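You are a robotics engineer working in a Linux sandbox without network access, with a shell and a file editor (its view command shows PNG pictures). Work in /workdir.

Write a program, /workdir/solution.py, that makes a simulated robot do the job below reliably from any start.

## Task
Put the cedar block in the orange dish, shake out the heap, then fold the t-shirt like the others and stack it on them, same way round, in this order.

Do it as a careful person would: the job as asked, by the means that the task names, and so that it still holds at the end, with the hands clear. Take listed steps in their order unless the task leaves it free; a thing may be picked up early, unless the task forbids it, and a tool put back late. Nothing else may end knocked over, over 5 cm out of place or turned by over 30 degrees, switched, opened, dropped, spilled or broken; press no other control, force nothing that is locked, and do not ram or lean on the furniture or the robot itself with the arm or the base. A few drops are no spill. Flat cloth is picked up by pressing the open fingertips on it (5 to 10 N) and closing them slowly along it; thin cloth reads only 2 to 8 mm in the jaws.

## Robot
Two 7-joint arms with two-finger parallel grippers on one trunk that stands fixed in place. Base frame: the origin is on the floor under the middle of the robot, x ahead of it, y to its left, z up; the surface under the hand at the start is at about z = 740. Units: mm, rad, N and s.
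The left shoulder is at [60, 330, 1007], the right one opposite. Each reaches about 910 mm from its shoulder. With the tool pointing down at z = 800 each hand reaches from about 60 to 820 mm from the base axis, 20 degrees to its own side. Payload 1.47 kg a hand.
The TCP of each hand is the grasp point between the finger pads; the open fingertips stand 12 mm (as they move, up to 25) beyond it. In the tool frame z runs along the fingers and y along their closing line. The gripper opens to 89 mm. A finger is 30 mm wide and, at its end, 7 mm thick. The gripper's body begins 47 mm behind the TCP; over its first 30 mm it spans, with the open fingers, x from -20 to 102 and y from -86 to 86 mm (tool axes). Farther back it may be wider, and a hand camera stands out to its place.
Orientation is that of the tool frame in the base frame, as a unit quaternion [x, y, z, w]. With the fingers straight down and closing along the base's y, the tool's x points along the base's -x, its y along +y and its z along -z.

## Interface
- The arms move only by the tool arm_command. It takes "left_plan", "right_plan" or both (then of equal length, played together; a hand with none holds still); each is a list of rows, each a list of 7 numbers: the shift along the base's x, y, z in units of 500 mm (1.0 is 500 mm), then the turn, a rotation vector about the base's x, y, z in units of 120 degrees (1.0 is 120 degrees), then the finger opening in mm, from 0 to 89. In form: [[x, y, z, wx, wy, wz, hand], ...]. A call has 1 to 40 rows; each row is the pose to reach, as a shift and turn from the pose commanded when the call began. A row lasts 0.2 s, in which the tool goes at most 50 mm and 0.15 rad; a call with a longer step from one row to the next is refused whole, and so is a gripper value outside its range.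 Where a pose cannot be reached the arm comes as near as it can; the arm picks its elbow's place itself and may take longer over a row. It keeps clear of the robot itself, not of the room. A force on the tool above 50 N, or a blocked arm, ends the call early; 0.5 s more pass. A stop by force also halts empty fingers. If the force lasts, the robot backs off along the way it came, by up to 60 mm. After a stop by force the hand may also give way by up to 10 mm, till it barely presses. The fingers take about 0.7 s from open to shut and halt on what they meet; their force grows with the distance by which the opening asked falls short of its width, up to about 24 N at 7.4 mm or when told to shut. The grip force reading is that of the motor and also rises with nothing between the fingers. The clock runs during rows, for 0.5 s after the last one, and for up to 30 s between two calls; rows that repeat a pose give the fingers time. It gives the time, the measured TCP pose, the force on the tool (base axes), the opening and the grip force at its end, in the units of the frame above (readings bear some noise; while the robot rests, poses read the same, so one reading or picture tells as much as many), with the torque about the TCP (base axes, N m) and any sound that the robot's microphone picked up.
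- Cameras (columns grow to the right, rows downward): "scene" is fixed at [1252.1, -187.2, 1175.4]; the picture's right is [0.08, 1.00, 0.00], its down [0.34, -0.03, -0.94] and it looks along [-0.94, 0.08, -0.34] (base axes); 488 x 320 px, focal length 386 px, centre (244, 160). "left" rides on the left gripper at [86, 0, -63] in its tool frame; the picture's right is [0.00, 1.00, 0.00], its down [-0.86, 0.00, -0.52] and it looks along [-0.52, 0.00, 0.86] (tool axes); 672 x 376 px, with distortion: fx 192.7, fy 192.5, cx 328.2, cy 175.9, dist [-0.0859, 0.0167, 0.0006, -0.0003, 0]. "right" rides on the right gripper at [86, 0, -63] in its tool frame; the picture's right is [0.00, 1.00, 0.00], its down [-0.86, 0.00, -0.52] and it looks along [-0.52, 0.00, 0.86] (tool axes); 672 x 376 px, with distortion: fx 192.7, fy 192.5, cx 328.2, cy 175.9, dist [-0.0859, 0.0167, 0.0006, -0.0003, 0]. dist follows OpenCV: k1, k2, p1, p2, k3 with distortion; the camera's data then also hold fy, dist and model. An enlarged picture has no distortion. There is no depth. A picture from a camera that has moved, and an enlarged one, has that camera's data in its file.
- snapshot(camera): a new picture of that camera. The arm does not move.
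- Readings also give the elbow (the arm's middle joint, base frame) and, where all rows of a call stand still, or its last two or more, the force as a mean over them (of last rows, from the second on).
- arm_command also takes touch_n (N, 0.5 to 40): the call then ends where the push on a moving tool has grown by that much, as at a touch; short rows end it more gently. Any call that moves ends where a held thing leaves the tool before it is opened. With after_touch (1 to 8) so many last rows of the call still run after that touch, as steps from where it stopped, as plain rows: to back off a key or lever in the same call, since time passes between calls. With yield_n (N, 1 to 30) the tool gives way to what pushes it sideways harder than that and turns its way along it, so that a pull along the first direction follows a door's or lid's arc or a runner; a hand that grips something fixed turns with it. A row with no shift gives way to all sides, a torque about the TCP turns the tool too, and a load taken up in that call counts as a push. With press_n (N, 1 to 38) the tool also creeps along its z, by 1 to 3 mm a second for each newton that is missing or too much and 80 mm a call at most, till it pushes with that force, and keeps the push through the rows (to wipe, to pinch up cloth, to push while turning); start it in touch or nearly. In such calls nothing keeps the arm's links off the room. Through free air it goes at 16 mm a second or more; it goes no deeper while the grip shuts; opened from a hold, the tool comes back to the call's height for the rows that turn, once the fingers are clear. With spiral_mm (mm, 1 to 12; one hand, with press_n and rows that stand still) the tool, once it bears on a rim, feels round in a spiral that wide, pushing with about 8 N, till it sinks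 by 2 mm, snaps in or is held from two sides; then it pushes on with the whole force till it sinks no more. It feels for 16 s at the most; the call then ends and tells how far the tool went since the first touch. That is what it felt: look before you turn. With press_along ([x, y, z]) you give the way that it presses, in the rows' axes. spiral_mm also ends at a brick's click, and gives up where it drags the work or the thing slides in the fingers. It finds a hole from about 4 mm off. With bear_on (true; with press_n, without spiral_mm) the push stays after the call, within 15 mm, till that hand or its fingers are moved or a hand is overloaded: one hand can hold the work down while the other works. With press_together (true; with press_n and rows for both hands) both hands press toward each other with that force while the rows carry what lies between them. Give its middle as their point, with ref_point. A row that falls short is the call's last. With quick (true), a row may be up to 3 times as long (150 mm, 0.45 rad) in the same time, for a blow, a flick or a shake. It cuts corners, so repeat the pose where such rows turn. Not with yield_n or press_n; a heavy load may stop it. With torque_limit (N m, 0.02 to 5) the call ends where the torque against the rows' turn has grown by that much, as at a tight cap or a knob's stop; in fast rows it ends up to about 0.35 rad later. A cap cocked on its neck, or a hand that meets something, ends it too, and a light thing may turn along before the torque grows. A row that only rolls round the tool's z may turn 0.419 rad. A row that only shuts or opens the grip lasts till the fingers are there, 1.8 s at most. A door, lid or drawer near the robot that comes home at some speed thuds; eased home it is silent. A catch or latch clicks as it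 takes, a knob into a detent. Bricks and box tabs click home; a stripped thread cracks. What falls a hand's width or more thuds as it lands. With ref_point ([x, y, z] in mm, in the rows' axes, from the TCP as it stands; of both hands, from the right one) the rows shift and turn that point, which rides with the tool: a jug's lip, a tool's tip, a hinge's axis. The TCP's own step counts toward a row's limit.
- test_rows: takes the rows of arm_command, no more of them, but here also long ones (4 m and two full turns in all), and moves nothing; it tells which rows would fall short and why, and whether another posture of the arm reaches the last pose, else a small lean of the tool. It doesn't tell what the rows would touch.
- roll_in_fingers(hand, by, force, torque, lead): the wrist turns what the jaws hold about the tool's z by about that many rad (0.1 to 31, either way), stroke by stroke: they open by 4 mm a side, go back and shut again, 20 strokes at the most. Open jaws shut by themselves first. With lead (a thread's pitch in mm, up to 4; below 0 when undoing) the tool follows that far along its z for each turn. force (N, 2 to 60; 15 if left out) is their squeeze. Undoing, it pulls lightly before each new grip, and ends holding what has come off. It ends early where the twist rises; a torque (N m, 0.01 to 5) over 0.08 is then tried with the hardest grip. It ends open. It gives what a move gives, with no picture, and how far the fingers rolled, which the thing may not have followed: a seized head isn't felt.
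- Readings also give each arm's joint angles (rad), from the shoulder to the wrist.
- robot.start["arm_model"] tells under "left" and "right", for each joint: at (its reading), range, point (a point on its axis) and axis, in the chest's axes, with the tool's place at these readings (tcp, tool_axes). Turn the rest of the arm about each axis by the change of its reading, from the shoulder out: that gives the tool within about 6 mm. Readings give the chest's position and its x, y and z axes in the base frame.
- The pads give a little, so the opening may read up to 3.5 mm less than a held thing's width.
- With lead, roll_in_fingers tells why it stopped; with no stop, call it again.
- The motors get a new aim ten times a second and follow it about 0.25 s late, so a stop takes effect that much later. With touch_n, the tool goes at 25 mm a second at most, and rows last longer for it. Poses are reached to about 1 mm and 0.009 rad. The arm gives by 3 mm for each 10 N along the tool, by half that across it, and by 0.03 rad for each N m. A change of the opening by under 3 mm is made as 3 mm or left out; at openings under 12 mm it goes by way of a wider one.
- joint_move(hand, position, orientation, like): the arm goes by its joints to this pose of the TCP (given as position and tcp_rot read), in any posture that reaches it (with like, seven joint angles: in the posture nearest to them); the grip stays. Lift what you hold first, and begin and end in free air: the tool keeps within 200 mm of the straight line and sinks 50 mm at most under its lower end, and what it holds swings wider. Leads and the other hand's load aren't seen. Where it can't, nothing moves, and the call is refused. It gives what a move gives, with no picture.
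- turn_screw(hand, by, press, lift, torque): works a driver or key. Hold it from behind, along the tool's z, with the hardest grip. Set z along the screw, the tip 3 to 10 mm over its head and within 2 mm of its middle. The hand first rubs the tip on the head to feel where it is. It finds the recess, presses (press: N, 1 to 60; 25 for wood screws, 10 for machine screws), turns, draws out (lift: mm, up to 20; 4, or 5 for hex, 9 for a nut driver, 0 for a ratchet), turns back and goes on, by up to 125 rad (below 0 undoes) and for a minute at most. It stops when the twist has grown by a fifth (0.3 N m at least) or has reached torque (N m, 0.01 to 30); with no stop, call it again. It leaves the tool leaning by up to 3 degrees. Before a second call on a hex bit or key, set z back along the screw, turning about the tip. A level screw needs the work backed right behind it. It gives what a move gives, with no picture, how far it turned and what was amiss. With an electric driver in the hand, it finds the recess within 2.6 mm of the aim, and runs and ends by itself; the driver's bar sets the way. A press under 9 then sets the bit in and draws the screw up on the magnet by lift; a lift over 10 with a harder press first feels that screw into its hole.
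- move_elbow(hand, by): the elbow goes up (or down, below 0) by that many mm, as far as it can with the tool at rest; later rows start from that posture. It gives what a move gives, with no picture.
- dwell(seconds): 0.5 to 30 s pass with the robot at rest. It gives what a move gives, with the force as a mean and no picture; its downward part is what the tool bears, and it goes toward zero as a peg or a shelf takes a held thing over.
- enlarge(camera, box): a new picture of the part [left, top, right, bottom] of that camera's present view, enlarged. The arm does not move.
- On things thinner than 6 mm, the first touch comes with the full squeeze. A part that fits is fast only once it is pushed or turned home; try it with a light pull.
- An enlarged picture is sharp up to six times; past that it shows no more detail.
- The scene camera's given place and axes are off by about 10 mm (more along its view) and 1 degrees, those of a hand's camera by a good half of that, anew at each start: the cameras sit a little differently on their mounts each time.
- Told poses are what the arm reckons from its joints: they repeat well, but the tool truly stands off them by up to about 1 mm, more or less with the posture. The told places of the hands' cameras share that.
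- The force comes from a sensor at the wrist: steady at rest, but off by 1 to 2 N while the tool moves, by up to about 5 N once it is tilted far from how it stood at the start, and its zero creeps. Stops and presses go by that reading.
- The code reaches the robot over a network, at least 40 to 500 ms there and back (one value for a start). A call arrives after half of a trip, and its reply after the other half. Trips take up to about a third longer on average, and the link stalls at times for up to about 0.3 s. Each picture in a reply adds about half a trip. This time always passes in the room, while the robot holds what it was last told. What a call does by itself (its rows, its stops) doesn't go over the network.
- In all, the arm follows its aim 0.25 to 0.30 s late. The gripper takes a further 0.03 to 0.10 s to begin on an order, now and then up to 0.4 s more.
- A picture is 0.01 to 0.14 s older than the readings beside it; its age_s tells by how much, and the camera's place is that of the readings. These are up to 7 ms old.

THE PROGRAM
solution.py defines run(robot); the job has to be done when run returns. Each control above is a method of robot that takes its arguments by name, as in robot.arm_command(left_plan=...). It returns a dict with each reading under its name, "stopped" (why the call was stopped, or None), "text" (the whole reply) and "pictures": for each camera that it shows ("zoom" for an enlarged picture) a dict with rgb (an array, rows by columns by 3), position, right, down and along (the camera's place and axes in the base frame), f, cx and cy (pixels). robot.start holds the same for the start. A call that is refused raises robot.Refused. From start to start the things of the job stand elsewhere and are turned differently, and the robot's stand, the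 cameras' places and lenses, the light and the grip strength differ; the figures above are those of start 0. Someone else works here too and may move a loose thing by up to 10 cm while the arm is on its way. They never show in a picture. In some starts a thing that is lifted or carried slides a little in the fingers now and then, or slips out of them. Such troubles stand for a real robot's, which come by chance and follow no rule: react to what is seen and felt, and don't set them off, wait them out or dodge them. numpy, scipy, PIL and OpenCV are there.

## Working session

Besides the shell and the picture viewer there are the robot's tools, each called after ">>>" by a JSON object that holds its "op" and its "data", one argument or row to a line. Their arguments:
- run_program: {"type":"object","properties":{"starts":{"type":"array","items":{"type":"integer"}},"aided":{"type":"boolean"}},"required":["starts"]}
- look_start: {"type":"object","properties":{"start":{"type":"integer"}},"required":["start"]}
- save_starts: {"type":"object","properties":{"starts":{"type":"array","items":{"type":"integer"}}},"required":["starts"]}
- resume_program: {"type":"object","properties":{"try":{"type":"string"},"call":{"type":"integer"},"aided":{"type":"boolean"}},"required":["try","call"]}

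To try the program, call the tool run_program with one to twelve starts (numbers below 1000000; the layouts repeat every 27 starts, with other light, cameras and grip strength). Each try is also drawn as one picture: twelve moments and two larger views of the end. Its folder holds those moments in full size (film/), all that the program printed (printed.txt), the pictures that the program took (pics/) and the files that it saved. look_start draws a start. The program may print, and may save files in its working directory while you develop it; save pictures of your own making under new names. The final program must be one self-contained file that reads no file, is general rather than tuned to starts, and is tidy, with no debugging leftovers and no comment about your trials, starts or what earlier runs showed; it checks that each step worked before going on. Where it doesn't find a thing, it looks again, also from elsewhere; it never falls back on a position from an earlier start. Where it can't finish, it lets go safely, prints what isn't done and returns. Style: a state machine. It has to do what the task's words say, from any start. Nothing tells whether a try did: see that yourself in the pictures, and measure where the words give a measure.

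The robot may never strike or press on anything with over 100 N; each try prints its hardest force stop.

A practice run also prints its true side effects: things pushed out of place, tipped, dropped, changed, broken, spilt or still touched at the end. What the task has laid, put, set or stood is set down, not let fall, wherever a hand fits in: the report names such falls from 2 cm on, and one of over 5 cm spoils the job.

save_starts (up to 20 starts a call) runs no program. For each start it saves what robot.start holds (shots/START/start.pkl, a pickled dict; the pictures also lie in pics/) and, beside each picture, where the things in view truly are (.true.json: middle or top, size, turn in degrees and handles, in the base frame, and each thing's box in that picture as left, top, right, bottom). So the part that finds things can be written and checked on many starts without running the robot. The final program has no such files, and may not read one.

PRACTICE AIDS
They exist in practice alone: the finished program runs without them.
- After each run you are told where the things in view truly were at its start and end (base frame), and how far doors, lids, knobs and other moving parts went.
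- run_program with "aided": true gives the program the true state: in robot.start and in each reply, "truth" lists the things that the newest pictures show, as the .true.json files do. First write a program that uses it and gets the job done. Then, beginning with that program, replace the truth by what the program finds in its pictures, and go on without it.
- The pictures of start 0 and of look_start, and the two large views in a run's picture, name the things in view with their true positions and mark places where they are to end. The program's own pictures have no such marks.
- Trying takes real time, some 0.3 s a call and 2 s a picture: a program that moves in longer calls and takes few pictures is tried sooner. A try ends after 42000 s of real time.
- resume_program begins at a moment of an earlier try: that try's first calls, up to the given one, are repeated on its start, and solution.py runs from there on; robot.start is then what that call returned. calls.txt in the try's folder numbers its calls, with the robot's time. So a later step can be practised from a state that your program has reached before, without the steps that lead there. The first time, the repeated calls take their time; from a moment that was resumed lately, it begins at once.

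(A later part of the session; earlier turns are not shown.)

```bash
cd /workdir; cat src/d_things.py src/e_hands.py
```

```text
# ---------------------------------------------------------------- things

BLOCK_HEIGHT = 20.0
# Half the outline of the flat t-shirt: u runs from the hem to the collar, v to the side.
HEM_CORNER, ARMPIT, CUFF_LOW, CUFF_TIP = np.array([(0.0, 159.0), (252.0, 160.0), (255.0, 200.0), (333.0, 241.0)])
SHOULDER_POINT, COLLAR_TIP, NAPE = np.array([(390.0, 128.0), (433.0, 52.0), (422.0, 0.0)])
FOLDED_LENGTH, FOLDED_WIDTH = 228.0, 188.0


def find_dish(view, near):
    top = view.overhead(near, 200, TABLE + 11)
    for outline in top.patches(top.dish | top.block, 1500, gap=7):
        box = Box.around(outline)
        if 100 < box.length < 140 and 72 < box.width < 108 and (top.dish & top.within(outline)).sum() > 500:
            return box
    return None


def find_block(view, near, support):
    top = view.overhead(near, 200, support + 0.7 * BLOCK_HEIGHT)
    for rough in top.patches(top.block, 900, thin=15):
        # Shadows in the dish have the block's hue, but less blue.
        blue = top.rgb[..., 2]
        wood = top.block & (blue > 0.68 * np.percentile(blue[top.within(rough)], 70))
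        for outline in top.patches(wood & top.within(rough), 900, gap=5, thin=15)[:1]:
            box = Box.around(outline)
            if box.length < 100 and box.width < 58 and view.shows_whole(outline, support):
                return box
    return None


def find_pile(view, near, level):
    """The pile's top shirt, with the axis pointing to its collar, away from its print."""
    top = view.overhead(near, 260, level - 5)
    for outline in top.patches(top.pile, 20000, gap=7)[:1]:
        box = Box.around(outline)
        daisy = top.daisy(outline)
        if daisy is not None and view.shows_whole(outline, level) and box.length > box.width + 10:
            return replace(box, axis=-box.axis * np.sign(box.local(daisy)[0]))
    return None


class Cloth:
    """The t-shirt as it is seen from above."""

    def __init__(self, top, outline, daisy=None):
        self.top, self.outline, self.daisy = top, outline, daisy
        self.middle = top.points(top.within(outline)).mean(axis=0)

    @staticmethod
    def find(view, near, level):
        top = view.overhead(near, 460, level, 1.5)
        for outline in top.patches(top.shirt, 8000, gap=8)[:1]:
            daisy = top.daisy(outline)
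            if daisy is not None:
                outline = top.patches(top.shirt | top.disc(daisy, 46) & (top.white | top.yellow), 8000, gap=8)[0]
            if view.shows_whole(outline, level):
                return Cloth(top, outline, daisy)
        return None

    def hull(self):
        return cv2.convexHull(self.outline.astype(np.float32), returnPoints=False)[:, 0]

    def farthest_corners(self, including=None):
        """Indices of the two points of the outline that lie farthest apart, by hand; one of them may be given."""
        hull = self.hull()
        firsts = hull if including is None else [including]
        pair = max(((i, j) for i in firsts for j in hull), key=lambda pair: distance(*self.outline[list(pair)]))
        return dict(zip(HANDS, sorted(pair, key=lambda i: -self.outline[i] @ (0.3, 1.0))))

    def edges_at(self, index):
        """The two edges that leave a corner, each as its direction and how far it runs straight."""
        edges = []
        for way in (1, -1):
            run = np.roll(self.outline, -index, axis=0)[::way][2:] - self.outline[index]
            reach = np.linalg.norm(run, axis=1)
            along = unit(run[np.argmax(reach > 30)])
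            edges.append((along, reach[np.argmax(abs(run @ left_of(along)) > 10)]))
        return edges

    def hem(self):
        """The hem as a frame with its axis pointing into the shirt, if it lies straight with both corners free."""
        best, least = None, 45.0
        hull = np.sort(self.hull())
        for i in hull:
            run = np.roll(self.outline, -i, axis=0)
            for j in (hull - i) % len(run):
                width = distance(run[0], run[j])
                if not 270 < width < 345 or j * self.top.scale > 1.4 * width:
                    continue
                across = left_of(unit(run[j] - run[0]))
                frame = Box((run[0] + run[j]) / 2, across * np.sign(across @ (self.middle - run[0])), 0.0, width)
                sides = np.array([self.sides(frame, u, 15) for u in (40, 100)])
                fault = np.percentile(abs(frame.local(run[:j])[:, 0]), 90) + abs(abs(sides) - width / 2).max()
                fault += 0.2 * abs(width - 2 * HEM_CORNER[1])
                if fault < least:
                    best, least = frame, fault
        return best

    def sides(self, frame, u, span=20):
        """The v of the left and the right border around a place along the frame's axis."""
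        local = frame.local(self.outline)
        cuts = [local[abs(local[:, 0] - at) < self.top.scale, 1] for at in np.linspace(u - span, u + span, 11)]
        return tuple(np.median([(cut.max(), cut.min()) for cut in cuts if len(cut)] or [(0.0, 0.0)], axis=0))

    def ends(self, frame, v=0.0, span=25):
        """The u of the near and the far border around a place across the frame's axis."""
        right, left = self.sides(Box(frame.middle, left_of(frame.axis)), v, span)
        return -right, -left

    def lying_open(self):
        """The frame of the shirt, from the middle of its hem to its collar, if its body lies flat."""
        def strewn(*corners):
            return np.vstack([np.linspace(a, b, int(distance(a, b) / 12), endpoint=False) for a, b in zip(corners, corners[1:])])

        half = np.vstack([strewn((0, 0), HEM_CORNER, ARMPIT - (30, 0)), strewn(SHOULDER_POINT, COLLAR_TIP, NAPE)])
        pattern = np.vstack([half, half * (1, -1)])
        nearest = cKDTree(self.outline)

        def misses(x):
            return nearest.query(Box(x[:2], direction(x[2])).world(*pattern.T))[0]

        guesses = [np.array([*(self.middle - 215 * direction(a)), a]) for a in range(0, 360, 8)]
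        guesses = sorted(guesses, key=lambda x: misses(x).mean())[:4]
        fit = min((least_squares(misses, x, loss="soft_l1", f_scale=4, diff_step=1e-3) for x in guesses), key=lambda f: f.cost)
        if fit.fun.mean() > 8 or np.percentile(fit.fun, 95) > 24:
            return None
        return Box(fit.x[:2], direction(fit.x[2]), 0.0, 2 * HEM_CORNER[1])

    def outermost(self, frame, toward):
        """Index of the outline's point that lies farthest in a direction of the frame."""
        return int(np.argmax(frame.local(self.outline) @ toward))

    def collar(self, frame):
        """The place midway between the two tips of the collar."""
        return self.outline[[self.outermost(frame, (1, slant)) for slant in (0.3, -0.3)]].mean(axis=0)

    def cuff(self, frame, side):
        """As much of a cuff as shows, and where that belongs on the flat shirt.

        Both are frames that run up the cuff from its lower corner. None if the sleeve is hidden.
        """
        local = frame.local(self.outline) * (1, side)
        sleeve = (local[:, 0] > ARMPIT[0] - 14) & (local[:, 1] > ARMPIT[1] + 8)
        if sleeve.sum() < 15:
            return None
        low, high = (self.outline[sleeve][np.argmax(local[sleeve] @ toward)] for toward in ((-1, 1), (0.7, 1)))
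        flat_low, flat_high = (frame.world(u, side * v) for u, v in (CUFF_LOW, CUFF_TIP))
        shown = float(np.clip(distance(low, high), 30, distance(flat_low, flat_high)))
        along = unit(high - low) if distance(low, high) > 20 else frame.axis
        return Box(low, along, shown), Box(flat_low, unit(flat_high - flat_low), shown)

    def packet(self, axis):
        """The folded shirt as a box whose axis, which is roughly known, points from its fold to its collar."""
        box = Box(self.middle, axis)
        for _ in range(4):
            skew = (np.mean(self.sides(box, 45)) - np.mean(self.sides(box, -55))) / 100
            slant = (self.ends(box, -50)[0] - self.ends(box, 50)[0]) / 100
            box = Box(self.middle, unit(box.axis + (skew + slant) / 2 * left_of(box.axis)))
        left, right = self.sides(box, -10, 70)
        fold, collar = self.ends(box, 0, 60)[0], box.local(self.outline)[:, 0].max()
        return Box(box.world((fold + collar) / 2, (left + right) / 2), box.axis, collar - fold, left - right)

    def is_neat(self, packet):
        """Whether the folded shirt has the size of the others, with nothing sticking out."""
        return (max(abs(packet.length - FOLDED_LENGTH), abs(packet.width - FOLDED_WIDTH)) < 25
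                and packet.beyond(self.outline).max() < 18)

    def covers(self, pile):
        """Whether the folded shirt's edges lie along those of the pile."""
        local = pile.local(self.outline)
        ends = [local[:, 0].max(), *(self.ends(pile, v)[0] for v in (-45, 45))]
        sides = [self.sides(pile, u) for u in (-65, 0, 50)]
        return (abs(np.abs(ends) - FOLDED_LENGTH / 2).max() < 24 and abs(np.abs(sides) - FOLDED_WIDTH / 2).max() < 24
                and replace(pile, length=FOLDED_LENGTH, width=FOLDED_WIDTH).beyond(self.outline).max() < 25)


class Eyes:
    """Looks for things with the hand cameras."""

    CAMERA_FROM_TIP = np.array([86.0, 0.0, -88.0])
    CLEAR_VIEW_TILT = 14.0        # between the fingers and the middle of what they leave free
    WIDE, CLOSE = [0, 0, 672, 376], [104, 0, 568, 261]

    def __init__(self, robot, arms):
        self.robot, self.arms = robot, arms
        self.table_tints = {hand: table_tint(robot.start["pictures"][hand]["rgb"]) for hand in HANDS}
        self.offsets = {hand: np.zeros(6) for hand in HANDS}
        self.table, self.wide_views = None, []

    def vantage(self, hand, target, height, yaw):
        """A pose from which the camera sees the target from as nearly above as the arm allows."""
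        outward = direction(azimuth(hand, target))
        for back in range(0, 700, 20):
            lean = math.degrees(math.atan2(back, height)) * outward - self.CLEAR_VIEW_TILT * direction(yaw)
            pose = Pose(target - back * outward, TABLE + height, yaw_near(hand, target, yaw, 360), lean, OPEN)
            offset = pose.rotation().apply(self.CAMERA_FROM_TIP)
            pose = pose.shifted(-offset[:2], -offset[2])
            if stretch(hand, pose) < LONGEST:
                break
        return pose

    def picture(self, hand, box):
        view = View(hand, self.robot.enlarge(camera=hand, box=box)["pictures"]["zoom"], self.table_tints[hand])
        view.remount(self.offsets[hand])
        return view

    def sweep(self):
        """Take wide views of all the table, from several places and sides."""
        def stand(hand, x, y, height, turn):
            target = np.array([x, y * SIDE[hand]])
            return self.vantage(hand, target, height, azimuth(hand, target) + SIDE[hand] * turn)

        self.wide_views = []
        for place in ((560, 330, 520, 180), (330, 330, 480, 270), (480, 600, 480, 180)):
            self.arms.approach({hand: stand(hand, *place) for hand in HANDS})
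            self.wide_views += [self.picture(hand, self.WIDE) for hand in HANDS]
        for hand in HANDS:
            self.arms.make_room(hand)
            for place in ((520, 60, 520, 180), (380, 60, 380, 70)):
                self.arms.approach({hand: stand(hand, *place)})
                self.wide_views.append(self.picture(hand, self.WIDE))

    def survey(self):
        self.sweep()
        self.offsets, self.table = calibrate(self.wide_views)

    def spot(self, colour, views):
        """Roughly where the largest patch of a colour lies on the table, by the view nearest above it."""
        found = []
        for view in views:
            top = view.overhead(self.table.middle, 700, TABLE + 20, 4.0)
            patches = [p for p in top.patches(getattr(top, colour), 600, gap=12, thin=12) if self.table.beyond(p.mean(axis=0)) < 40]
            found += [(distance(p.mean(axis=0), view.place[:2]) / area(p) ** 0.25, p.mean(axis=0)) for p in patches[:1]]
        return min(found, key=lambda entry: entry[0])[1] if found else None

    def locate(self, colour, find, near=None, height=420.0, hand=None):
        """Look closely at a thing; where it isn't seen well, look again from elsewhere."""
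        near = self.spot(colour, self.wide_views) if near is None else near
        for turn, higher in ((0, 0), (0, 60), (50, 40), (-50, 40), (0, 100)):
            if near is None:
                self.sweep()
                near = self.spot(colour, self.wide_views)
            if near is None:
                break
            looking = hand if hand and not higher else nearer_hand(near)
            self.arms.make_room(looking)
            self.arms.approach({looking: self.vantage(looking, near, height + higher, 180 + turn)})
            thing = find(self.picture(looking, self.CLOSE), near)
            if thing is not None:
                return thing
            near = self.spot(colour, [self.picture(looking, self.WIDE)])
        raise GiveUp(f"the {colour} was not found")


# ---------------------------------------------------------------- handling cloth

PINCH_OPENING = 40.0
EDGE_INSET = 9.0                               # the outer finger lands beside the cloth
GRIP_DEPTH = EDGE_INSET + PINCH_OPENING / 2    # this much of an edge ends up between the jaws
SCOOP_DEPTH = 22.0
HANDS_APART = 128.0                            # side by side, with the cameras outward
NEAREST_WRIST = 230.0                          # least x at which the wrists keep clear of the shoulders
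DOWN = [0, 0, -1]
TOWARD_ROBOT = np.array([-1.0, 0.0])


def tip_recess(opening):
    """How far the fingertips draw back as they open."""
    return float(np.interp(opening, [30, 45, 60, 75, 89], [0.0, 1.6, 4.0, 7.8, 12.9]))


def pinch_pose(hand, place, closing, middle=180, level=TABLE + 2):
    """Open fingertips on either side of a place. They lean, across the closing line, only if the arm needs it."""
    upright = Pose(place, level, closing_yaw(hand, place, closing, middle), grip=PINCH_OPENING)
    pose = upright
    for _ in range(2):
        lean = within_reach(hand, pose.but(lean=(0, 0)), left_of(closing)).lean
        angle = math.radians(np.linalg.norm(lean))
        # A leaning finger lands on its corner, half its width from its middle.
        pose = upright.but(lean=lean).shifted(15 * min(1.0, angle / 0.2) * math.cos(angle) * unit(lean), 15 * math.sin(angle))
    return pose


def corner_pinch(hand, cloth, index, deeper=0.0):
    """A pinch of a corner: over its longer edge, or else as the arm gets there most upright."""
    edges = sorted(cloth.edges_at(index), key=lambda edge: -edge[1])
    inward = unit(edges[0][0] + edges[1][0] + 0.2 * unit(cloth.middle - cloth.outline[index]))
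    tip, options = cloth.outline[index] + min(deeper, 30.0) * inward, []
    for along, _ in edges:
        across = left_of(along) * np.sign(left_of(along) @ inward)
        options.append(pinch_pose(hand, tip + 20 * along + 5 * across, across))
    options.append(pinch_pose(hand, tip + 27 * inward, left_of(direction(azimuth(hand, tip)))))
    return min(zip(options, (0, 14, 10)), key=lambda o: np.linalg.norm(o[0].lean) + o[1] + out_of_reach(hand, o[0]))[0]


def hem_pinches(cloth, hem, inset, middle):
    """A pinch for each hand near one end of a hem."""
    places = []
    for side in (1, -1):
        v = max(hem.width / 2 - inset, HANDS_APART / 2)
        while depth_in(cloth.outline, hem.world(EDGE_INSET + 12, side * v)) < 10 and v > HANDS_APART / 2 + 3:
            v -= 3
        places.append(hem.world(cloth.ends(hem, side * v, 10)[0] + EDGE_INSET, side * v))
    places.sort(key=lambda place: -place[1])
    return {hand: pinch_pose(hand, place, hem.axis, middle, TABLE + 3) for hand, place in zip(HANDS, places)}


def arc(start, end, height, count):
    """Poses on a half ellipse from one pose over to another."""
    return [start.toward(end, t).but(xy=start.toward(end, (1 - math.cos(math.pi * t)) / 2).xy).shifted(dz=height * math.sin(math.pi * t))
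            for t in np.arange(1, count + 1) / count]


class Hands:
    """What the hands do with cloth."""

    def __init__(self, arms):
        self.arms = arms
        self.empty_pinches = 0      # in a row

    def pinch(self, poses, feel_from=None):
        """Press the open fingertips on the cloth and close them along it. True if every hand has cloth.

        Where the cloth may lie on something, the fingers feel their way down from the given height.
        """
        self.arms.make_room(*poses)
        if (any(out_of_reach(hand, within_reach(hand, pose)) > 10 for hand, pose in poses.items())
                or not self.arms.approach({hand: pose.but(z=feel_from or pose.z + 40) for hand, pose in poses.items()})):
            return False
        if feel_from:
            self.arms.move({hand: [pose] for hand, pose in poses.items()}, step=5, touch_n=3)
        else:
            self.arms.move({hand: [pose.shifted(dz=20), pose.shifted(dz=8), pose] for hand, pose in poses.items()})
        self.arms.move({hand: [self.arms.pose[hand].but(grip=pose.grip * part) for part in (1, 0.8, 0.6, 0.4, 0.2, 0, 0)]
                        for hand, pose in poses.items()}, press_n=7, press_along=DOWN)
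        if self.arms.holding(*poses):
            self.empty_pinches = 0
            return True
        self.empty_pinches += 1
        self.let_go(poses, np.zeros(2))
        return False

    def let_go(self, hands, onward, length=40.0, rise=6.0, opening=22.0):
        """Open a little and brush the end of the cloth flat on the way out."""
        def way(pose):
            return [pose, pose.shifted(0.5 * length * onward, 0.4 * (rise - 6)), pose.shifted(length * onward, rise),
                    pose.shifted((length + 8) * onward, rise + 40)]

        self.arms.move({hand: way(self.arms.pose[hand].but(grip=opening)) for hand in hands}, step=22)
        if self.arms.gap() < 240:
            apart = unit(self.arms.pose["left"].xy - self.arms.pose["right"].xy)
            self.arms.travel({hand: [self.arms.pose[hand].shifted(70 * SIDE[hand] * apart, 70)] for hand in HANDS})

    def shake(self, dx, dz):
        rest = {hand: self.arms.pose[hand] for hand in self.arms.holders()}
        self.arms.move({hand: [pose.shifted((dx, 0), dz), pose] * 2 + [pose] for hand, pose in rest.items()}, step=135, quick=True)

    def rub(self, strokes):
        """Press the fingertips lightly on the cloth and draw it along. Each stroke is a pose, a shift and a turn."""
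        arms = self.arms
        arms.make_room(*strokes)
        if not arms.approach({hand: pose.shifted(dz=40) for hand, (pose, _, _) in strokes.items()}):
            return
        arms.move({hand: [pose.shifted(dz=12), pose.shifted(dz=-tip_recess(pose.grip))] for hand, (pose, _, _) in strokes.items()})
        for part in (0.5, 1) if any(abs(turn) > 90 for _, _, turn in strokes.values()) else (1,):
            arms.move({hand: [arms.pose[hand].but(xy=pose.xy + part * shift, yaw=pose.yaw + part * turn)]
                       for hand, (pose, shift, turn) in strokes.items()}, step=14, rest=int(part), press_n=3, press_along=DOWN)
        arms.move({hand: [arms.pose[hand].shifted(dz=55)] for hand in strokes})

    def turn_in(self, edge, inward, goal, onward, height):
        """Pinch an edge and lay it over, so that it points onward from the goal. False if it wasn't held."""
        hand = nearer_hand(edge, goal)
        pose = pinch_pose(hand, edge + EDGE_INSET * inward, inward)
        if not self.pinch({hand: pose}):
            return False
        start = self.arms.pose[hand].but(z=pose.z)
        end = Pose(goal, TABLE + height, start.yaw + wrapped(heading(onward) - heading(inward), 180), -25 * onward)
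        length = distance(start.xy, goal)
        self.arms.move({hand: arc(start, within_reach(hand, end), 0.35 * length, max(6, int(length / 21)))})
        held = self.arms.holding(hand)
        self.let_go([hand], onward, 32.0, 24.0)
        return held

    def scoop(self, edges, inward):
        """Slide the lower fingers under a folded edge and close on all its layers. True if every hand has it."""
        def pose(hand, depth, opening, lift):
            sine, cosine = direction(lean)[::-1]
            return Pose(edges[hand] + (depth + opening / 2 * cosine) * inward, TABLE + (opening / 2 + 7) * sine + lift,
                        closing_yaw(hand, edges[hand], inward, 270), lean * inward, opening)

        arms = self.arms
        for lean in range(35, 23, -1):
            gape = 21 / math.sin(math.radians(lean))
            if not any(out_of_reach(hand, pose(hand, -16, gape, 0)) for hand in edges):
                break
        if not arms.approach({hand: pose(hand, -16, gape, 8) for hand in edges}):
            return False
        arms.move({hand: [pose(hand, -16, gape, -8)] for hand in edges}, step=4, touch_n=2)
        lift = min(arms.pose[hand].z - pose(hand, 0, gape, 0).z for hand in edges)
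        arms.move({hand: [pose(hand, SCOOP_DEPTH, gape, lift)]
                   + [pose(hand, SCOOP_DEPTH, part * gape, lift + 1) for part in (0.78, 0.55, 0.33)]
                   + [pose(hand, SCOOP_DEPTH, 6, lift + 1).but(grip=0.0)] for hand in edges}, step=10, rest=1)
        if arms.holding(*edges):
            return True
        self.let_go(edges, -inward)
        return False

    def turn_onto(self, packet, grips, goal, level):
        """Let the folded shirt hang from its fold and lay it, collar first, on its other face.

        The grips are the places of the fingertips in the packet's frame. False if it was lost on the way.
        """
        arms, hang = self.arms, packet.length - SCOOP_DEPTH
        top, turn = level + hang + 30, wrapped(heading(goal.axis) - heading(packet.axis) + 180)
        last_x = min(goal.world(u, -v)[0] for u, v in grips.values())
        last_lean = math.degrees(math.asin(np.clip((last_x - NEAREST_WRIST) / TIP_TO_WRIST, 0, 0.5)))
        lifts, lays = {}, {}
        for hand, (u, v) in grips.items():
            yaw, below = arms.pose[hand].yaw, u + hang - packet.length / 2
            lifts[hand] = [Pose(packet.world(u + along, wider * v), z, yaw, lean * packet.axis) for along, wider, z, lean in (
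                (15, 1.0, TABLE + 80, 25), (0.4 * hang, 1.03, TABLE + 0.82 * hang, 10), (0.7 * hang, 1.06, top - below, 0))]
            lifts[hand].append(Pose(goal.world(u + hang + 13, -1.06 * v), top - below, yaw + turn))
            lays[hand] = [Pose(goal.world(u + 2 + back * (hang + 3), -1.04 * v), level + 13 + up * (hang - 6 - below), yaw + turn,
                               (1 - up) * last_lean * goal.axis) for back, up in ((1, 1), (0.8, 0.76), (0.4, 0.38), (0.13, 0.1), (0, 0))]
        arms.move(lifts, rest=2)
        if arms.holding(*HANDS) and not arms.move(lays, step=25):
            arms.move({hand: [way[-1].but(lean=(0, 0))] for hand, way in lays.items()}, step=25)
        if max(pose.z for pose in arms.pose.values()) > level + 70:
            return False
        self.let_go(HANDS, -goal.axis, 30.0, 20.0, 32.0)
        return True

    def push(self, place, facing, shift):
        """Slide something flat over the table, with the sides of the open fingers against it at this place."""
        arms, hand = self.arms, nearer_hand(place, place + shift)
        beside = Pose(place - 22 * facing, TABLE - tip_recess(OPEN), yaw_near(hand, place + shift / 2, heading(facing), 360), grip=OPEN)
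        arms.make_room(hand)
        if not arms.approach({hand: beside.shifted(dz=22)}):
            return
        arms.move({hand: [beside.shifted(dz=-8)]}, step=5, touch_n=2)
        if arms.pose[hand].z < beside.z + 5:
            start = beside.but(xy=place, z=arms.pose[hand].z + 3.5)
            arms.move({hand: [start.but(xy=beside.xy), start, start.shifted(shift)]}, step=16, rest=1)
        arms.move({hand: [arms.pose[hand].shifted(-15 * facing, dz) for dz in (3, CLEAR - TABLE)]})
```

```bash
cd /workdir; cat src/f_job.py
```

```text
# ---------------------------------------------------------------- the job

FOLD_AT = 81.0                  # half width at which the sides are turned in; the folds bulge beyond it
HEM_PINCH_AT, CUFF_PINCH_AT = 70.0, 42.0
CUFF_PULL = 17.0                # toward the collar, which draws the side seam straight
TUCKED_CUFF = 55.0              # where less of a cuff shows, part of it lies under the sleeve
HEM_SHORT_OF_COLLAR = 20.0
SPIN_LAG = 16.0                 # the folded shirt twists this much before it follows the fingers
TRAY_REACH = 128.0              # from the middle of the pile to a finger that touches the tray's side
BESIDE_PILE = 265.0             # from the middle of the pile to that of the folded shirt next to it
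EASY_REACH = 790.0              # from a shoulder, over the table


class Job:
    """The state machine. Each state looks, acts, and returns the state that comes next."""

    STEPS = ("putting the block in the dish", "shaking out the heap", "folding the t-shirt", "stacking the t-shirt")
    MOST_ENTRIES, MOST_REPEATS = 36, 9     # of one state
    FRESH_STARTS = 5
    SHAKES_IN_A_ROW, LAYS_IN_A_ROW = 2, 2

    def __init__(self, robot):
        self.arms = Arms(robot)
        self.hands = Hands(self.arms)
        self.eyes = Eyes(robot, self.arms)
        self.steps_done = self.repeats = self.misses = self.fresh_starts = 0
        self.pile_level = TABLE + 46
        self.pile = self.pile_home = self.dish = self.block = self.support = None
        self.cloth = self.frame = self.shirt_at = None
        self.shirt_level = TABLE
        self.trailing = None        # the way in which the part that hung lowest lies
        self.shakes_left, self.lays_left = self.SHAKES_IN_A_ROW, self.LAYS_IN_A_ROW

    def run(self, state):
        entries, self.repeats = Counter(), 0
        while state is not None:
            entries[state] += self.repeats == 0
            if entries[state] > self.MOST_ENTRIES or self.repeats > self.MOST_REPEATS:
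                raise GiveUp(f"{state.__name__.replace('_', ' ')} failed too often")
            following = state()
            self.repeats = self.repeats + 1 if following == state else 0
            state = following

    def leave_off(self):
        """Set down what the hands hold and take them away."""
        arms, holders = self.arms, self.arms.holders()
        if holders:
            arms.move({hand: [arms.pose[hand].but(z=TABLE + 5)] for hand in holders}, step=5, touch_n=3)
            arms.move({hand: [arms.pose[hand].but(grip=OPEN)] for hand in holders})
        arms.make_room()

    # What several states need.

    def after_miss(self, state):
        """Try again from this state; every third time, loosen the shirt and begin it anew."""
        self.misses += 1
        return state if self.misses % 3 else self.loosen

    def hanging(self, in_folds):
        """Go on with a shirt that hangs from one hand. One that is in folds has to hang by another corner as well."""
        self.shakes_left = 0 if in_folds else self.SHAKES_IN_A_ROW
        return self.lay_trailing

    def see_pile(self):
        self.pile = self.eyes.locate("pile", lambda view, near: find_pile(view, near, self.pile_level), self.pile and self.pile.middle)

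    def see_shirt(self, thickness=3.0, height=560.0, hand=None):
        level = self.shirt_level + thickness
        self.cloth = self.eyes.locate("shirt", lambda view, near: Cloth.find(view, near, level), self.shirt_at, height, hand)
        self.shirt_at = self.cloth.middle
        return self.cloth

    def lowest_corner(self):
        return None if self.trailing is None else int(np.argmax(self.cloth.outline @ self.trailing))

    def hang_by(self, hand, corner):
        """Pinch one corner, to lay the shirt out from there."""
        if not self.hands.pinch({hand: corner_pinch(hand, self.cloth, corner, 12.0 * self.hands.empty_pinches)}):
            return self.after_miss(self.judge_shirt)
        return self.hanging(in_folds=False)

    def near_end(self, margin, least=255.0):
        """The x nearest to the robot at which cloth is laid."""
        return max(self.eyes.table.corners()[:, 0].min() + margin, least)

    def is_free(self, place, margin):
        return (place[0] > self.near_end(margin) and self.eyes.table.beyond(place) < -margin
                and min(self.pile.beyond(place) - 25, self.dish.beyond(place)) > margin)

    def lane(self, *parts, wish=0.0, past_pile=True):
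        """The y nearest the wish at which parts (x from, x to, half width) lie free on the table."""
        ys = np.arange(-600.0, 600.0, 5)
        sides = self.eyes.table.corners()[:, 1]
        room = np.minimum(ys - sides.min(), sides.max() - ys) - max(part[2] for part in parts)
        for corners in [self.dish.corners()] + [self.pile.corners(25)] * past_pile:
            low, high = corners.min(axis=0), corners.max(axis=0)
            for start, end, half in parts:
                if start < high[0] and end > low[0]:
                    room = np.minimum(room, np.maximum(low[1] - ys, ys - high[1]) - half)
        return ys[np.argmin(abs(ys - wish) + 20 * np.maximum(15 - room, 0))]

    def abreast(self, x, y, z, half_span):
        """Both hands side by side, with their jaws closing along x."""
        return {hand: Pose(np.array([x, y + SIDE[hand] * half_span]), z, SIDE[hand] * (90.0 if abs(pose.yaw) < 180 else 270.0))
                for hand, pose in self.arms.pose.items()}

    def both(self, *stations, **options):
        """Take the shirt through these stations, provided that both hands have it."""
        if self.arms.holding(*HANDS):
            self.arms.move({hand: [station[hand] for station in stations] for hand in HANDS}, **options)

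    def is_laid(self):
        return max(pose.z for pose in self.arms.pose.values()) < TABLE + 70

    def tray_is_away(self):
        return self.pile_home is not None and math.fabs(self.pile_home.middle[1] - self.pile.middle[1]) > 20

    def slide_tray(self, dy):
        facing, shift = np.sign(dy) * left_of(self.pile.axis), np.array([0.0, dy])
        self.hands.push(self.pile.middle - TRAY_REACH * facing, facing, shift)
        self.pile = replace(self.pile, middle=self.pile.middle + shift)

    # States: the block.

    def survey(self):
        for hand in HANDS:
            self.arms.unwind(hand)
        self.eyes.survey()
        self.see_pile()
        return self.find_block

    def find_block(self):
        def on_its_support(view, near):
            block = find_block(view, near, self.pile_level)
            if block and self.pile.beyond(block.middle) < 10:
                return block, self.pile_level
            block = find_block(view, near, TABLE + 3)
            return block and (block, TABLE + 3)

        self.dish = self.eyes.locate("dish", find_dish, self.dish and self.dish.middle, 380.0)
        self.block, self.support = self.eyes.locate("block", on_its_support, self.block and self.block.middle, 380.0)
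        if self.dish.beyond(self.block.corners()).max() < 0:
            self.steps_done = 1
            self.see_pile()
            return self.take_heap
        return self.move_block

    def move_block(self):
        arms, block, dish = self.arms, self.block, self.dish
        hand = nearer_hand(block.middle, dish.middle)
        grip = Pose(block.middle, self.support + BLOCK_HEIGHT + 12, closing_yaw(hand, block.middle, left_of(block.axis)), grip=block.width + 24)
        arms.make_room(hand)
        arms.approach({hand: grip})
        arms.move({hand: [grip.but(z=self.support - 15)]}, step=5, touch_n=2)
        touched = arms.pose[hand].z + tip_recess(grip.grip)
        if touched > self.support + 0.6 * BLOCK_HEIGHT:
            return self.find_block
        held = grip.but(z=touched + 4, grip=max(block.width - 16, 0))
        arms.move({hand: [held.but(grip=grip.grip), held]}, rest=2)
        if arms.width(hand) < held.grip + 3:
            arms.move({hand: [held.but(grip=grip.grip)]})
            return self.find_block
        if self.support > TABLE + BLOCK_HEIGHT:
            self.pile_level = touched
        yaw = held.yaw + wrapped(heading(dish.axis) - heading(block.axis), 180)
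        over = held.but(xy=dish.middle, z=TABLE + 26, yaw=yaw_near(hand, dish.middle, yaw, 180, 180))
        before = over.shifted(45 * unit(block.middle - dish.middle)).but(z=self.pile_level + 14)
        if arms.move({hand: [held.but(z=before.z), before, over]}):
            arms.move({hand: [over.but(z=TABLE)]}, step=4, touch_n=3)
            self.block = replace(block, middle=dish.middle)
        free = arms.pose[hand].but(grip=min(arms.width(hand) + 11, OPEN))
        arms.move({hand: [free, free, free.shifted(dz=40)]})
        return self.find_block

    # States: from the heap to a flat shirt.

    def take_heap(self):
        """Pinch the two corners that lie farthest apart; once it has hung, one of them is that which was lowest."""
        cloth = self.see_shirt(2.0, 480.0)
        corners = cloth.farthest_corners(self.lowest_corner())
        poses = {hand: corner_pinch(hand, cloth, corners[hand], 12.0 * self.hands.empty_pinches) for hand in HANDS}
        if max(np.linalg.norm(pose.lean) for pose in poses.values()) > 27 and self.repeats < 3 and self.draw_nearer(corners):
            return self.take_heap
        return self.shake_out if self.hands.pinch(poses) else self.after_miss(self.take_heap)

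    def draw_nearer(self, corners):
        """Draw the heap along by one corner till each hand gets at its own. False if that would not help."""
        cloth = self.cloth
        tips = {hand: cloth.outline[index] for hand, index in corners.items()}
        drags = ((lead, direction(heading(tips[lead] - cloth.middle) + swerve), length)
                 for length in range(0, 600, 10) for swerve in sorted(range(-50, 51, 10), key=abs) for lead in HANDS)
        for lead, onward, length in drags:
            moved = {hand: tips[hand] + max(length - (0 if hand == lead else 40), 0) * onward for hand in HANDS}
            if all(distance(moved[hand], SHOULDER[hand][:2]) < 750 for hand in HANDS) and self.is_free(moved[lead], 60):
                break
        else:
            return False
        if length == 0:
            return False
        hand = nearer_hand(tips[lead])
        pose = corner_pinch(hand, cloth, corners[lead])
        if self.hands.pinch({hand: pose}):
            start = pose.but(grip=0.0)
            end = start.but(xy=pose.xy + max(length, 60) * onward, z=TABLE + 5, lean=(0, 0))
            self.arms.move({hand: [start.shifted(10 * onward, 25), end.shifted(-15 * onward, 20), end]}, step=35)
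            self.hands.let_go([hand], onward, 25.0)
            self.shirt_at = cloth.middle + (length - 40) * onward
        return True

    def shake_out(self):
        """Lift the shirt by the two corners, pull them apart, shake it and draw it out over the table."""
        arms, x = self.arms, self.near_end(45)
        y = self.lane((x - 40, x + 140, 285), (x, x + 430, 170))
        start = dict(arms.pose)
        half = max(arms.gap() / 2, 180.0)
        up = self.abreast(x + 300, y, 1080.0, half)
        halfway = {hand: start[hand].toward(up[hand], 0.4).but(z=960.0) for hand in HANDS}
        self.both({hand: pose.shifted(dz=70) for hand, pose in start.items()}, halfway, up)
        self.both({hand: arms.pose[hand].shifted((0, SIDE[hand] * (300 - half))) for hand in HANDS}, step=5, touch_n=3)
        half = arms.gap() / 2 - 5
        self.both(self.abreast(x + 330, y, 1075.0, half))
        self.hands.shake(0, 110)
        stations = ((400, 1050, 0), (60, 800, 6), (0, 760, 12))
        self.both(*(self.abreast(x + dx, y, z, half - slack) for dx, z, slack in stations))
        if not self.is_laid():
            return self.hanging(in_folds=False)
        self.hands.let_go(HANDS, TOWARD_ROBOT, 20.0)
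        self.shirt_at, self.trailing = np.array([x + 140, y]), -TOWARD_ROBOT
        self.shakes_left, self.lays_left = self.shakes_left - 1, self.LAYS_IN_A_ROW
        return self.judge_shirt

    def judge_shirt(self):
        """See how the shirt lies and choose what it needs next."""
        cloth, self.steps_done = self.see_shirt(), 1
        if min(thing.beyond(cloth.outline).min() for thing in (self.pile, self.dish)) < -10:
            return self.loosen
        self.frame = flat = cloth.lying_open()
        face_up = cloth.daisy is not None
        if flat and not face_up and flat.axis[0] > 0.95:
            self.steps_done = 2
            return self.spread_sleeves
        hem = self.frame = cloth.hem() or flat
        if hem and abs(hem.axis[0]) > 0.7:
            # Hung by its hem and laid toward the robot, it lands on its front only if it lies one way round.
            if (flat or face_up) and face_up == (hem.axis[0] > 0):
                return self.swap_sides
            if self.lays_left > 0:
                return self.lay_flat
        return self.take_heap if self.shakes_left > 0 or self.trailing is None else self.rehang

    def lay_flat(self):
        """Hang the shirt by its hem, shake it and lay it on its front, with the collar away from the robot."""
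        arms, hem = self.arms, self.frame
        if not self.hands.pinch(hem_pinches(self.cloth, hem, 18, 150)):
            return self.after_miss(self.judge_shirt)
        self.shakes_left, self.lays_left = self.SHAKES_IN_A_ROW, self.lays_left - 1
        x = self.near_end(30)
        y = self.lane((x + 230, x + 400, 245), (x, x + 500, 175))
        start, half = dict(arms.pose), arms.gap() / 2 - 2
        up = self.abreast(x + 360, y, 1215.0, half)
        halfway = {hand: start[hand].toward(up[hand], 0.5).shifted(50 * hem.axis) for hand in HANDS}
        self.both({hand: pose.shifted(dz=55) for hand, pose in start.items()}, halfway, up)
        self.hands.shake(-60, 0)
        stations = ((515, 1195), (400, 1095), (285, 995), (172, 893), (75, 800), (GRIP_DEPTH + 12, 760), (GRIP_DEPTH, 746))
        self.both(*(self.abreast(x + dx, y, z, half) for dx, z in stations))
        if not self.is_laid():
            return self.hanging(in_folds=False)
        self.hands.let_go(HANDS, TOWARD_ROBOT)
        self.shirt_at, self.trailing = np.array([x + 220, y]), None
        return self.judge_shirt

    def swap_sides(self):
        """Pinch a cuff with the hand from the other side, so that the shirt will lie the other way round."""
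        cuffs = {hand: self.cloth.outermost(self.frame, (0.2, -SIDE[hand] * np.sign(self.frame.axis[0]))) for hand in HANDS}
        hand = min(HANDS, key=lambda hand: distance(self.cloth.outline[cuffs[hand]], SHOULDER[hand][:2]))
        return self.hang_by(hand, cuffs[hand])

    def rehang(self):
        """Pinch only the corner that hung lowest; hung from there, the shirt loses its folds."""
        corner = self.lowest_corner()
        return self.hang_by(nearer_hand(self.cloth.outline[corner]), corner)

    def loosen(self):
        """Pinch the shirt well inside a corner, to begin anew after it went wrong."""
        self.fresh_starts += self.repeats == 0
        if self.fresh_starts > self.FRESH_STARTS:
            raise GiveUp("the shirt went wrong too often")
        self.steps_done = 1
        cloth = self.see_shirt(5.0, 480.0)
        corners = sorted(cloth.farthest_corners().values(), key=lambda index: distance(cloth.outline[index], (420.0, 0.0)))
        tip = cloth.outline[corners[self.repeats % 2]]
        inward, hand = unit(cloth.middle - tip), nearer_hand(tip)
        pose = pinch_pose(hand, tip + (55 + 10 * self.repeats) * inward, left_of(inward))
        return self.hanging(in_folds=True) if self.hands.pinch({hand: pose}, feel_from=self.pile_level + 45) else self.loosen

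    def lay_trailing(self):
        """Lift the shirt with the one hand that holds it, shake it and lay it out toward that hand's side."""
        arms = self.arms
        self.shirt_level, self.trailing = TABLE, None
        for hand in arms.holders()[:1]:
            arms.move({OTHER[hand]: [arms.pose[OTHER[hand]].but(grip=OPEN)]})
            arms.make_room(hand)
            x, onward = self.near_end(170, 420.0), np.array([0.0, SIDE[hand]])
            middle = np.array([x, self.lane((x - 130, x + 130, 320))])
            end = middle + 255 * onward
            top = Pose(end - min(500, end @ onward + 290) * onward, 1240.0, closing_yaw(hand, middle, onward))
            arms.move({hand: [arms.lifted(hand, 1050.0), top]})
            self.hands.shake(0, -100)
            if arms.holding(hand):
                arms.move({hand: [top.but(xy=end - 40 * onward, z=TABLE + 60), top.but(xy=end, z=TABLE + 12)]})
                self.hands.let_go([hand], onward, 20.0)
                self.shirt_at, self.trailing = middle, -onward
        return self.judge_shirt

    # States: folding.

    def spread_sleeves(self):
        """Draw the cuffs out till the sleeves lie flat."""
        strokes = {}
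        for hand in HANDS:
            cuffs = self.cloth.cuff(self.frame, SIDE[hand])
            if cuffs is None or self.repeats == 3 and cuffs[0].length < TUCKED_CUFF and self.lays_left > 0:
                return self.after_miss(self.lay_flat)
            start, end = (cuff.world(cuff.length - 14, -SIDE[hand] * inset) for cuff, inset in zip(cuffs, (9, 11)))
            strokes[hand] = Pose(start, TABLE + 4, closing_yaw(hand, start, left_of(self.frame.axis))), end - start, 0.0
        if self.repeats == 3 or max(np.linalg.norm(shift) for _, shift, _ in strokes.values()) < 14:
            return self.fold_sides
        self.hands.rub(strokes)
        self.frame = self.see_shirt().lying_open()
        return self.spread_sleeves if self.frame else self.judge_shirt

    def next_flap(self):
        """The edge that has to be turned in next, as frames that point into the cloth: where it lies, and where it belongs when flat."""
        cloth, frame = self.cloth, self.frame
        for side in (-1, 1):
            inward = -side * left_of(frame.axis)
            near_hem = frame.world(HEM_PINCH_AT, cloth.sides(frame, HEM_PINCH_AT)[0 if side > 0 else 1])
            widest = cloth.outline[cloth.outermost(frame, (0, side))]
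            cuffs = cloth.cuff(frame, side)
            if side * frame.local(near_hem)[1] > FOLD_AT + 40:
                return [Box(near_hem, inward)] * 2
            if cuffs:
                return [Box(cuff.world(min(cuff.length - 20, CUFF_PINCH_AT)), -side * left_of(cuff.axis)) for cuff in cuffs]
            if side * frame.local(widest)[1] > FOLD_AT + 40:
                return [Box(widest, inward)] * 2
        return None

    def fold_sides(self):
        """Turn each side in, first near the hem and then by the cuff."""
        hem = self.frame.middle
        frame = self.frame = Box(hem, unit(self.cloth.collar(self.frame) - hem))
        flap = self.next_flap()
        if flap is None or self.repeats == 8:
            return self.fold_in_half
        edge, flat = flap
        (u, v), across = frame.local(flat.world(GRIP_DEPTH)), left_of(frame.axis)
        pull, height = (0.0, 15.0) if u < ARMPIT[0] - 30 else (CUFF_PULL, 22.0)
        goal = frame.world(u + pull, 2 * FOLD_AT * np.sign(v) - v)
        onward = 2 * (flat.axis @ across) * across - flat.axis
        held = self.hands.turn_in(edge.middle, edge.axis, goal, onward, height)
        self.see_shirt(5.0, hand=nearer_hand(edge.middle, goal))
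        return self.fold_sides if held else self.after_miss(self.fold_sides)

    def fold_in_half(self):
        """Lay the hem over to just short of the collar."""
        arms, cloth, frame = self.arms, self.cloth, self.frame
        left, right = cloth.sides(frame, 35)
        hem = Box(frame.world(0, (left + right) / 2), frame.axis, 0.0, left - right)
        poses = hem_pinches(cloth, hem, 22, 270)
        if not self.hands.pinch(poses):
            self.see_shirt(6.0)
            return self.after_miss(self.fold_in_half)
        goal = frame.world(frame.local(cloth.collar(frame))[0] - HEM_SHORT_OF_COLLAR - GRIP_DEPTH, np.mean(cloth.sides(frame, 350)))
        half, ways = distance(poses["left"].xy, poses["right"].xy) / 2, {}
        for hand, pose in poses.items():
            start = pose.but(grip=0.0)
            end = start.but(xy=goal + SIDE[hand] * half * left_of(frame.axis), z=TABLE + 26, lean=(0, 0))
            ways[hand] = arc(start, within_reach(hand, end), 125.0, 17)
        if not arms.move(ways) and not self.is_laid():
            return self.hanging(in_folds=True)
        self.hands.let_go(HANDS, frame.axis)
        self.shirt_at = frame.world(320)
        return self.line_up

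    # States: stacking.

    def line_up(self):
        """Bring the folded shirt, with its collar toward the robot, and the pile to where both hands reach them."""
        self.see_pile()
        cloth = self.see_shirt(12.0, 450.0)
        packet = self.frame = cloth.packet(self.frame.axis)
        if (cloth.daisy is not None or not cloth.is_neat(packet)) and self.fresh_starts < self.FRESH_STARTS:
            return self.loosen
        self.steps_done = 3
        x, pile_y = self.near_end(120, 350.0), self.pile.middle[1]
        y = self.lane((x - 120, x + 120, 125), (x + 120, x + 170, 80), wish=np.clip(pile_y + BESIDE_PILE, 0, 60), past_pile=False)
        slide = y - BESIDE_PILE - pile_y
        too_far = distance(self.pile.world(FOLDED_LENGTH / 2, HANDS_APART / 2), SHOULDER["left"][:2]) > EASY_REACH
        shift, turn = (x, y) - packet.middle, wrapped(180 - heading(packet.axis))
        in_place = np.linalg.norm(shift) < 35 and abs(turn) < 12 + 2 * self.repeats
        if slide < -30 or slide > 30 and too_far and in_place:
            self.pile_home = self.pile_home or self.pile
            self.slide_tray(slide)
        elif not in_place:
            hand, turn = nearer_hand(packet.middle, (x, y)), turn + np.clip(2 * turn, -SPIN_LAG, SPIN_LAG)
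            yaw = closing_yaw(hand, packet.middle, packet.axis, 180 - SIDE[hand] * turn / 2)
            self.hands.rub({hand: (Pose(packet.middle, TABLE + 11, yaw, grip=OPEN), shift, turn)})
            self.frame, self.shirt_at = replace(packet, axis=TOWARD_ROBOT), np.array([x, y])
        else:
            return self.stack
        return self.line_up

    def stack(self):
        """Take the folded shirt by both ends of its fold and lay it face up on the pile."""
        packet, half = self.frame, np.clip(self.frame.width / 2 - 24, HANDS_APART / 2, 69)
        edges = {hand: np.array([self.cloth.ends(packet, -SIDE[hand] * half, 15)[0], -SIDE[hand] * half]) for hand in HANDS}
        if not self.hands.scoop({hand: packet.world(*edge) for hand, edge in edges.items()}, packet.axis):
            return self.after_miss(self.line_up)
        if not self.hands.turn_onto(packet, {hand: edge + (SCOOP_DEPTH, 0) for hand, edge in edges.items()}, self.pile, self.pile_level):
            return self.hanging(in_folds=True)
        self.shirt_at, self.shirt_level = self.pile.middle, self.pile_level
        return self.check_stack

    def check_stack(self):
        """See that the shirt lies face up and squarely on the pile."""
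        cloth = self.see_shirt(12.0, 420.0)
        if cloth.daisy is None or not cloth.is_neat(cloth.packet(self.pile.axis)) or not cloth.covers(self.pile):
            return self.loosen
        self.steps_done = 4
        return None

    def return_tray(self):
        """Slide the tray back to where it stood."""
        if not self.tray_is_away():
            return None
        offset = self.shirt_at - self.pile.middle
        self.slide_tray(self.pile_home.middle[1] - self.pile.middle[1])
        if self.shirt_level > TABLE:
            self.shirt_at = self.pile.middle + offset
            self.pile = replace(self.pile, middle=self.see_shirt(12.0, 420.0).middle - offset)
        else:
            self.see_pile()
        return self.return_tray


def run(robot):
    job = Job(robot)
    for first in (job.survey, job.return_tray):
        try:
            job.run(first)
        except (GiveUp, robot.Refused) as reason:
            print(f"Stopped: {reason}")
        job.leave_off()
    undone = job.STEPS[job.steps_done:] + ("putting the tray back",) * job.tray_is_away()
    print("Not done: " + ", ".join(undone) if undone else "Done.")
```

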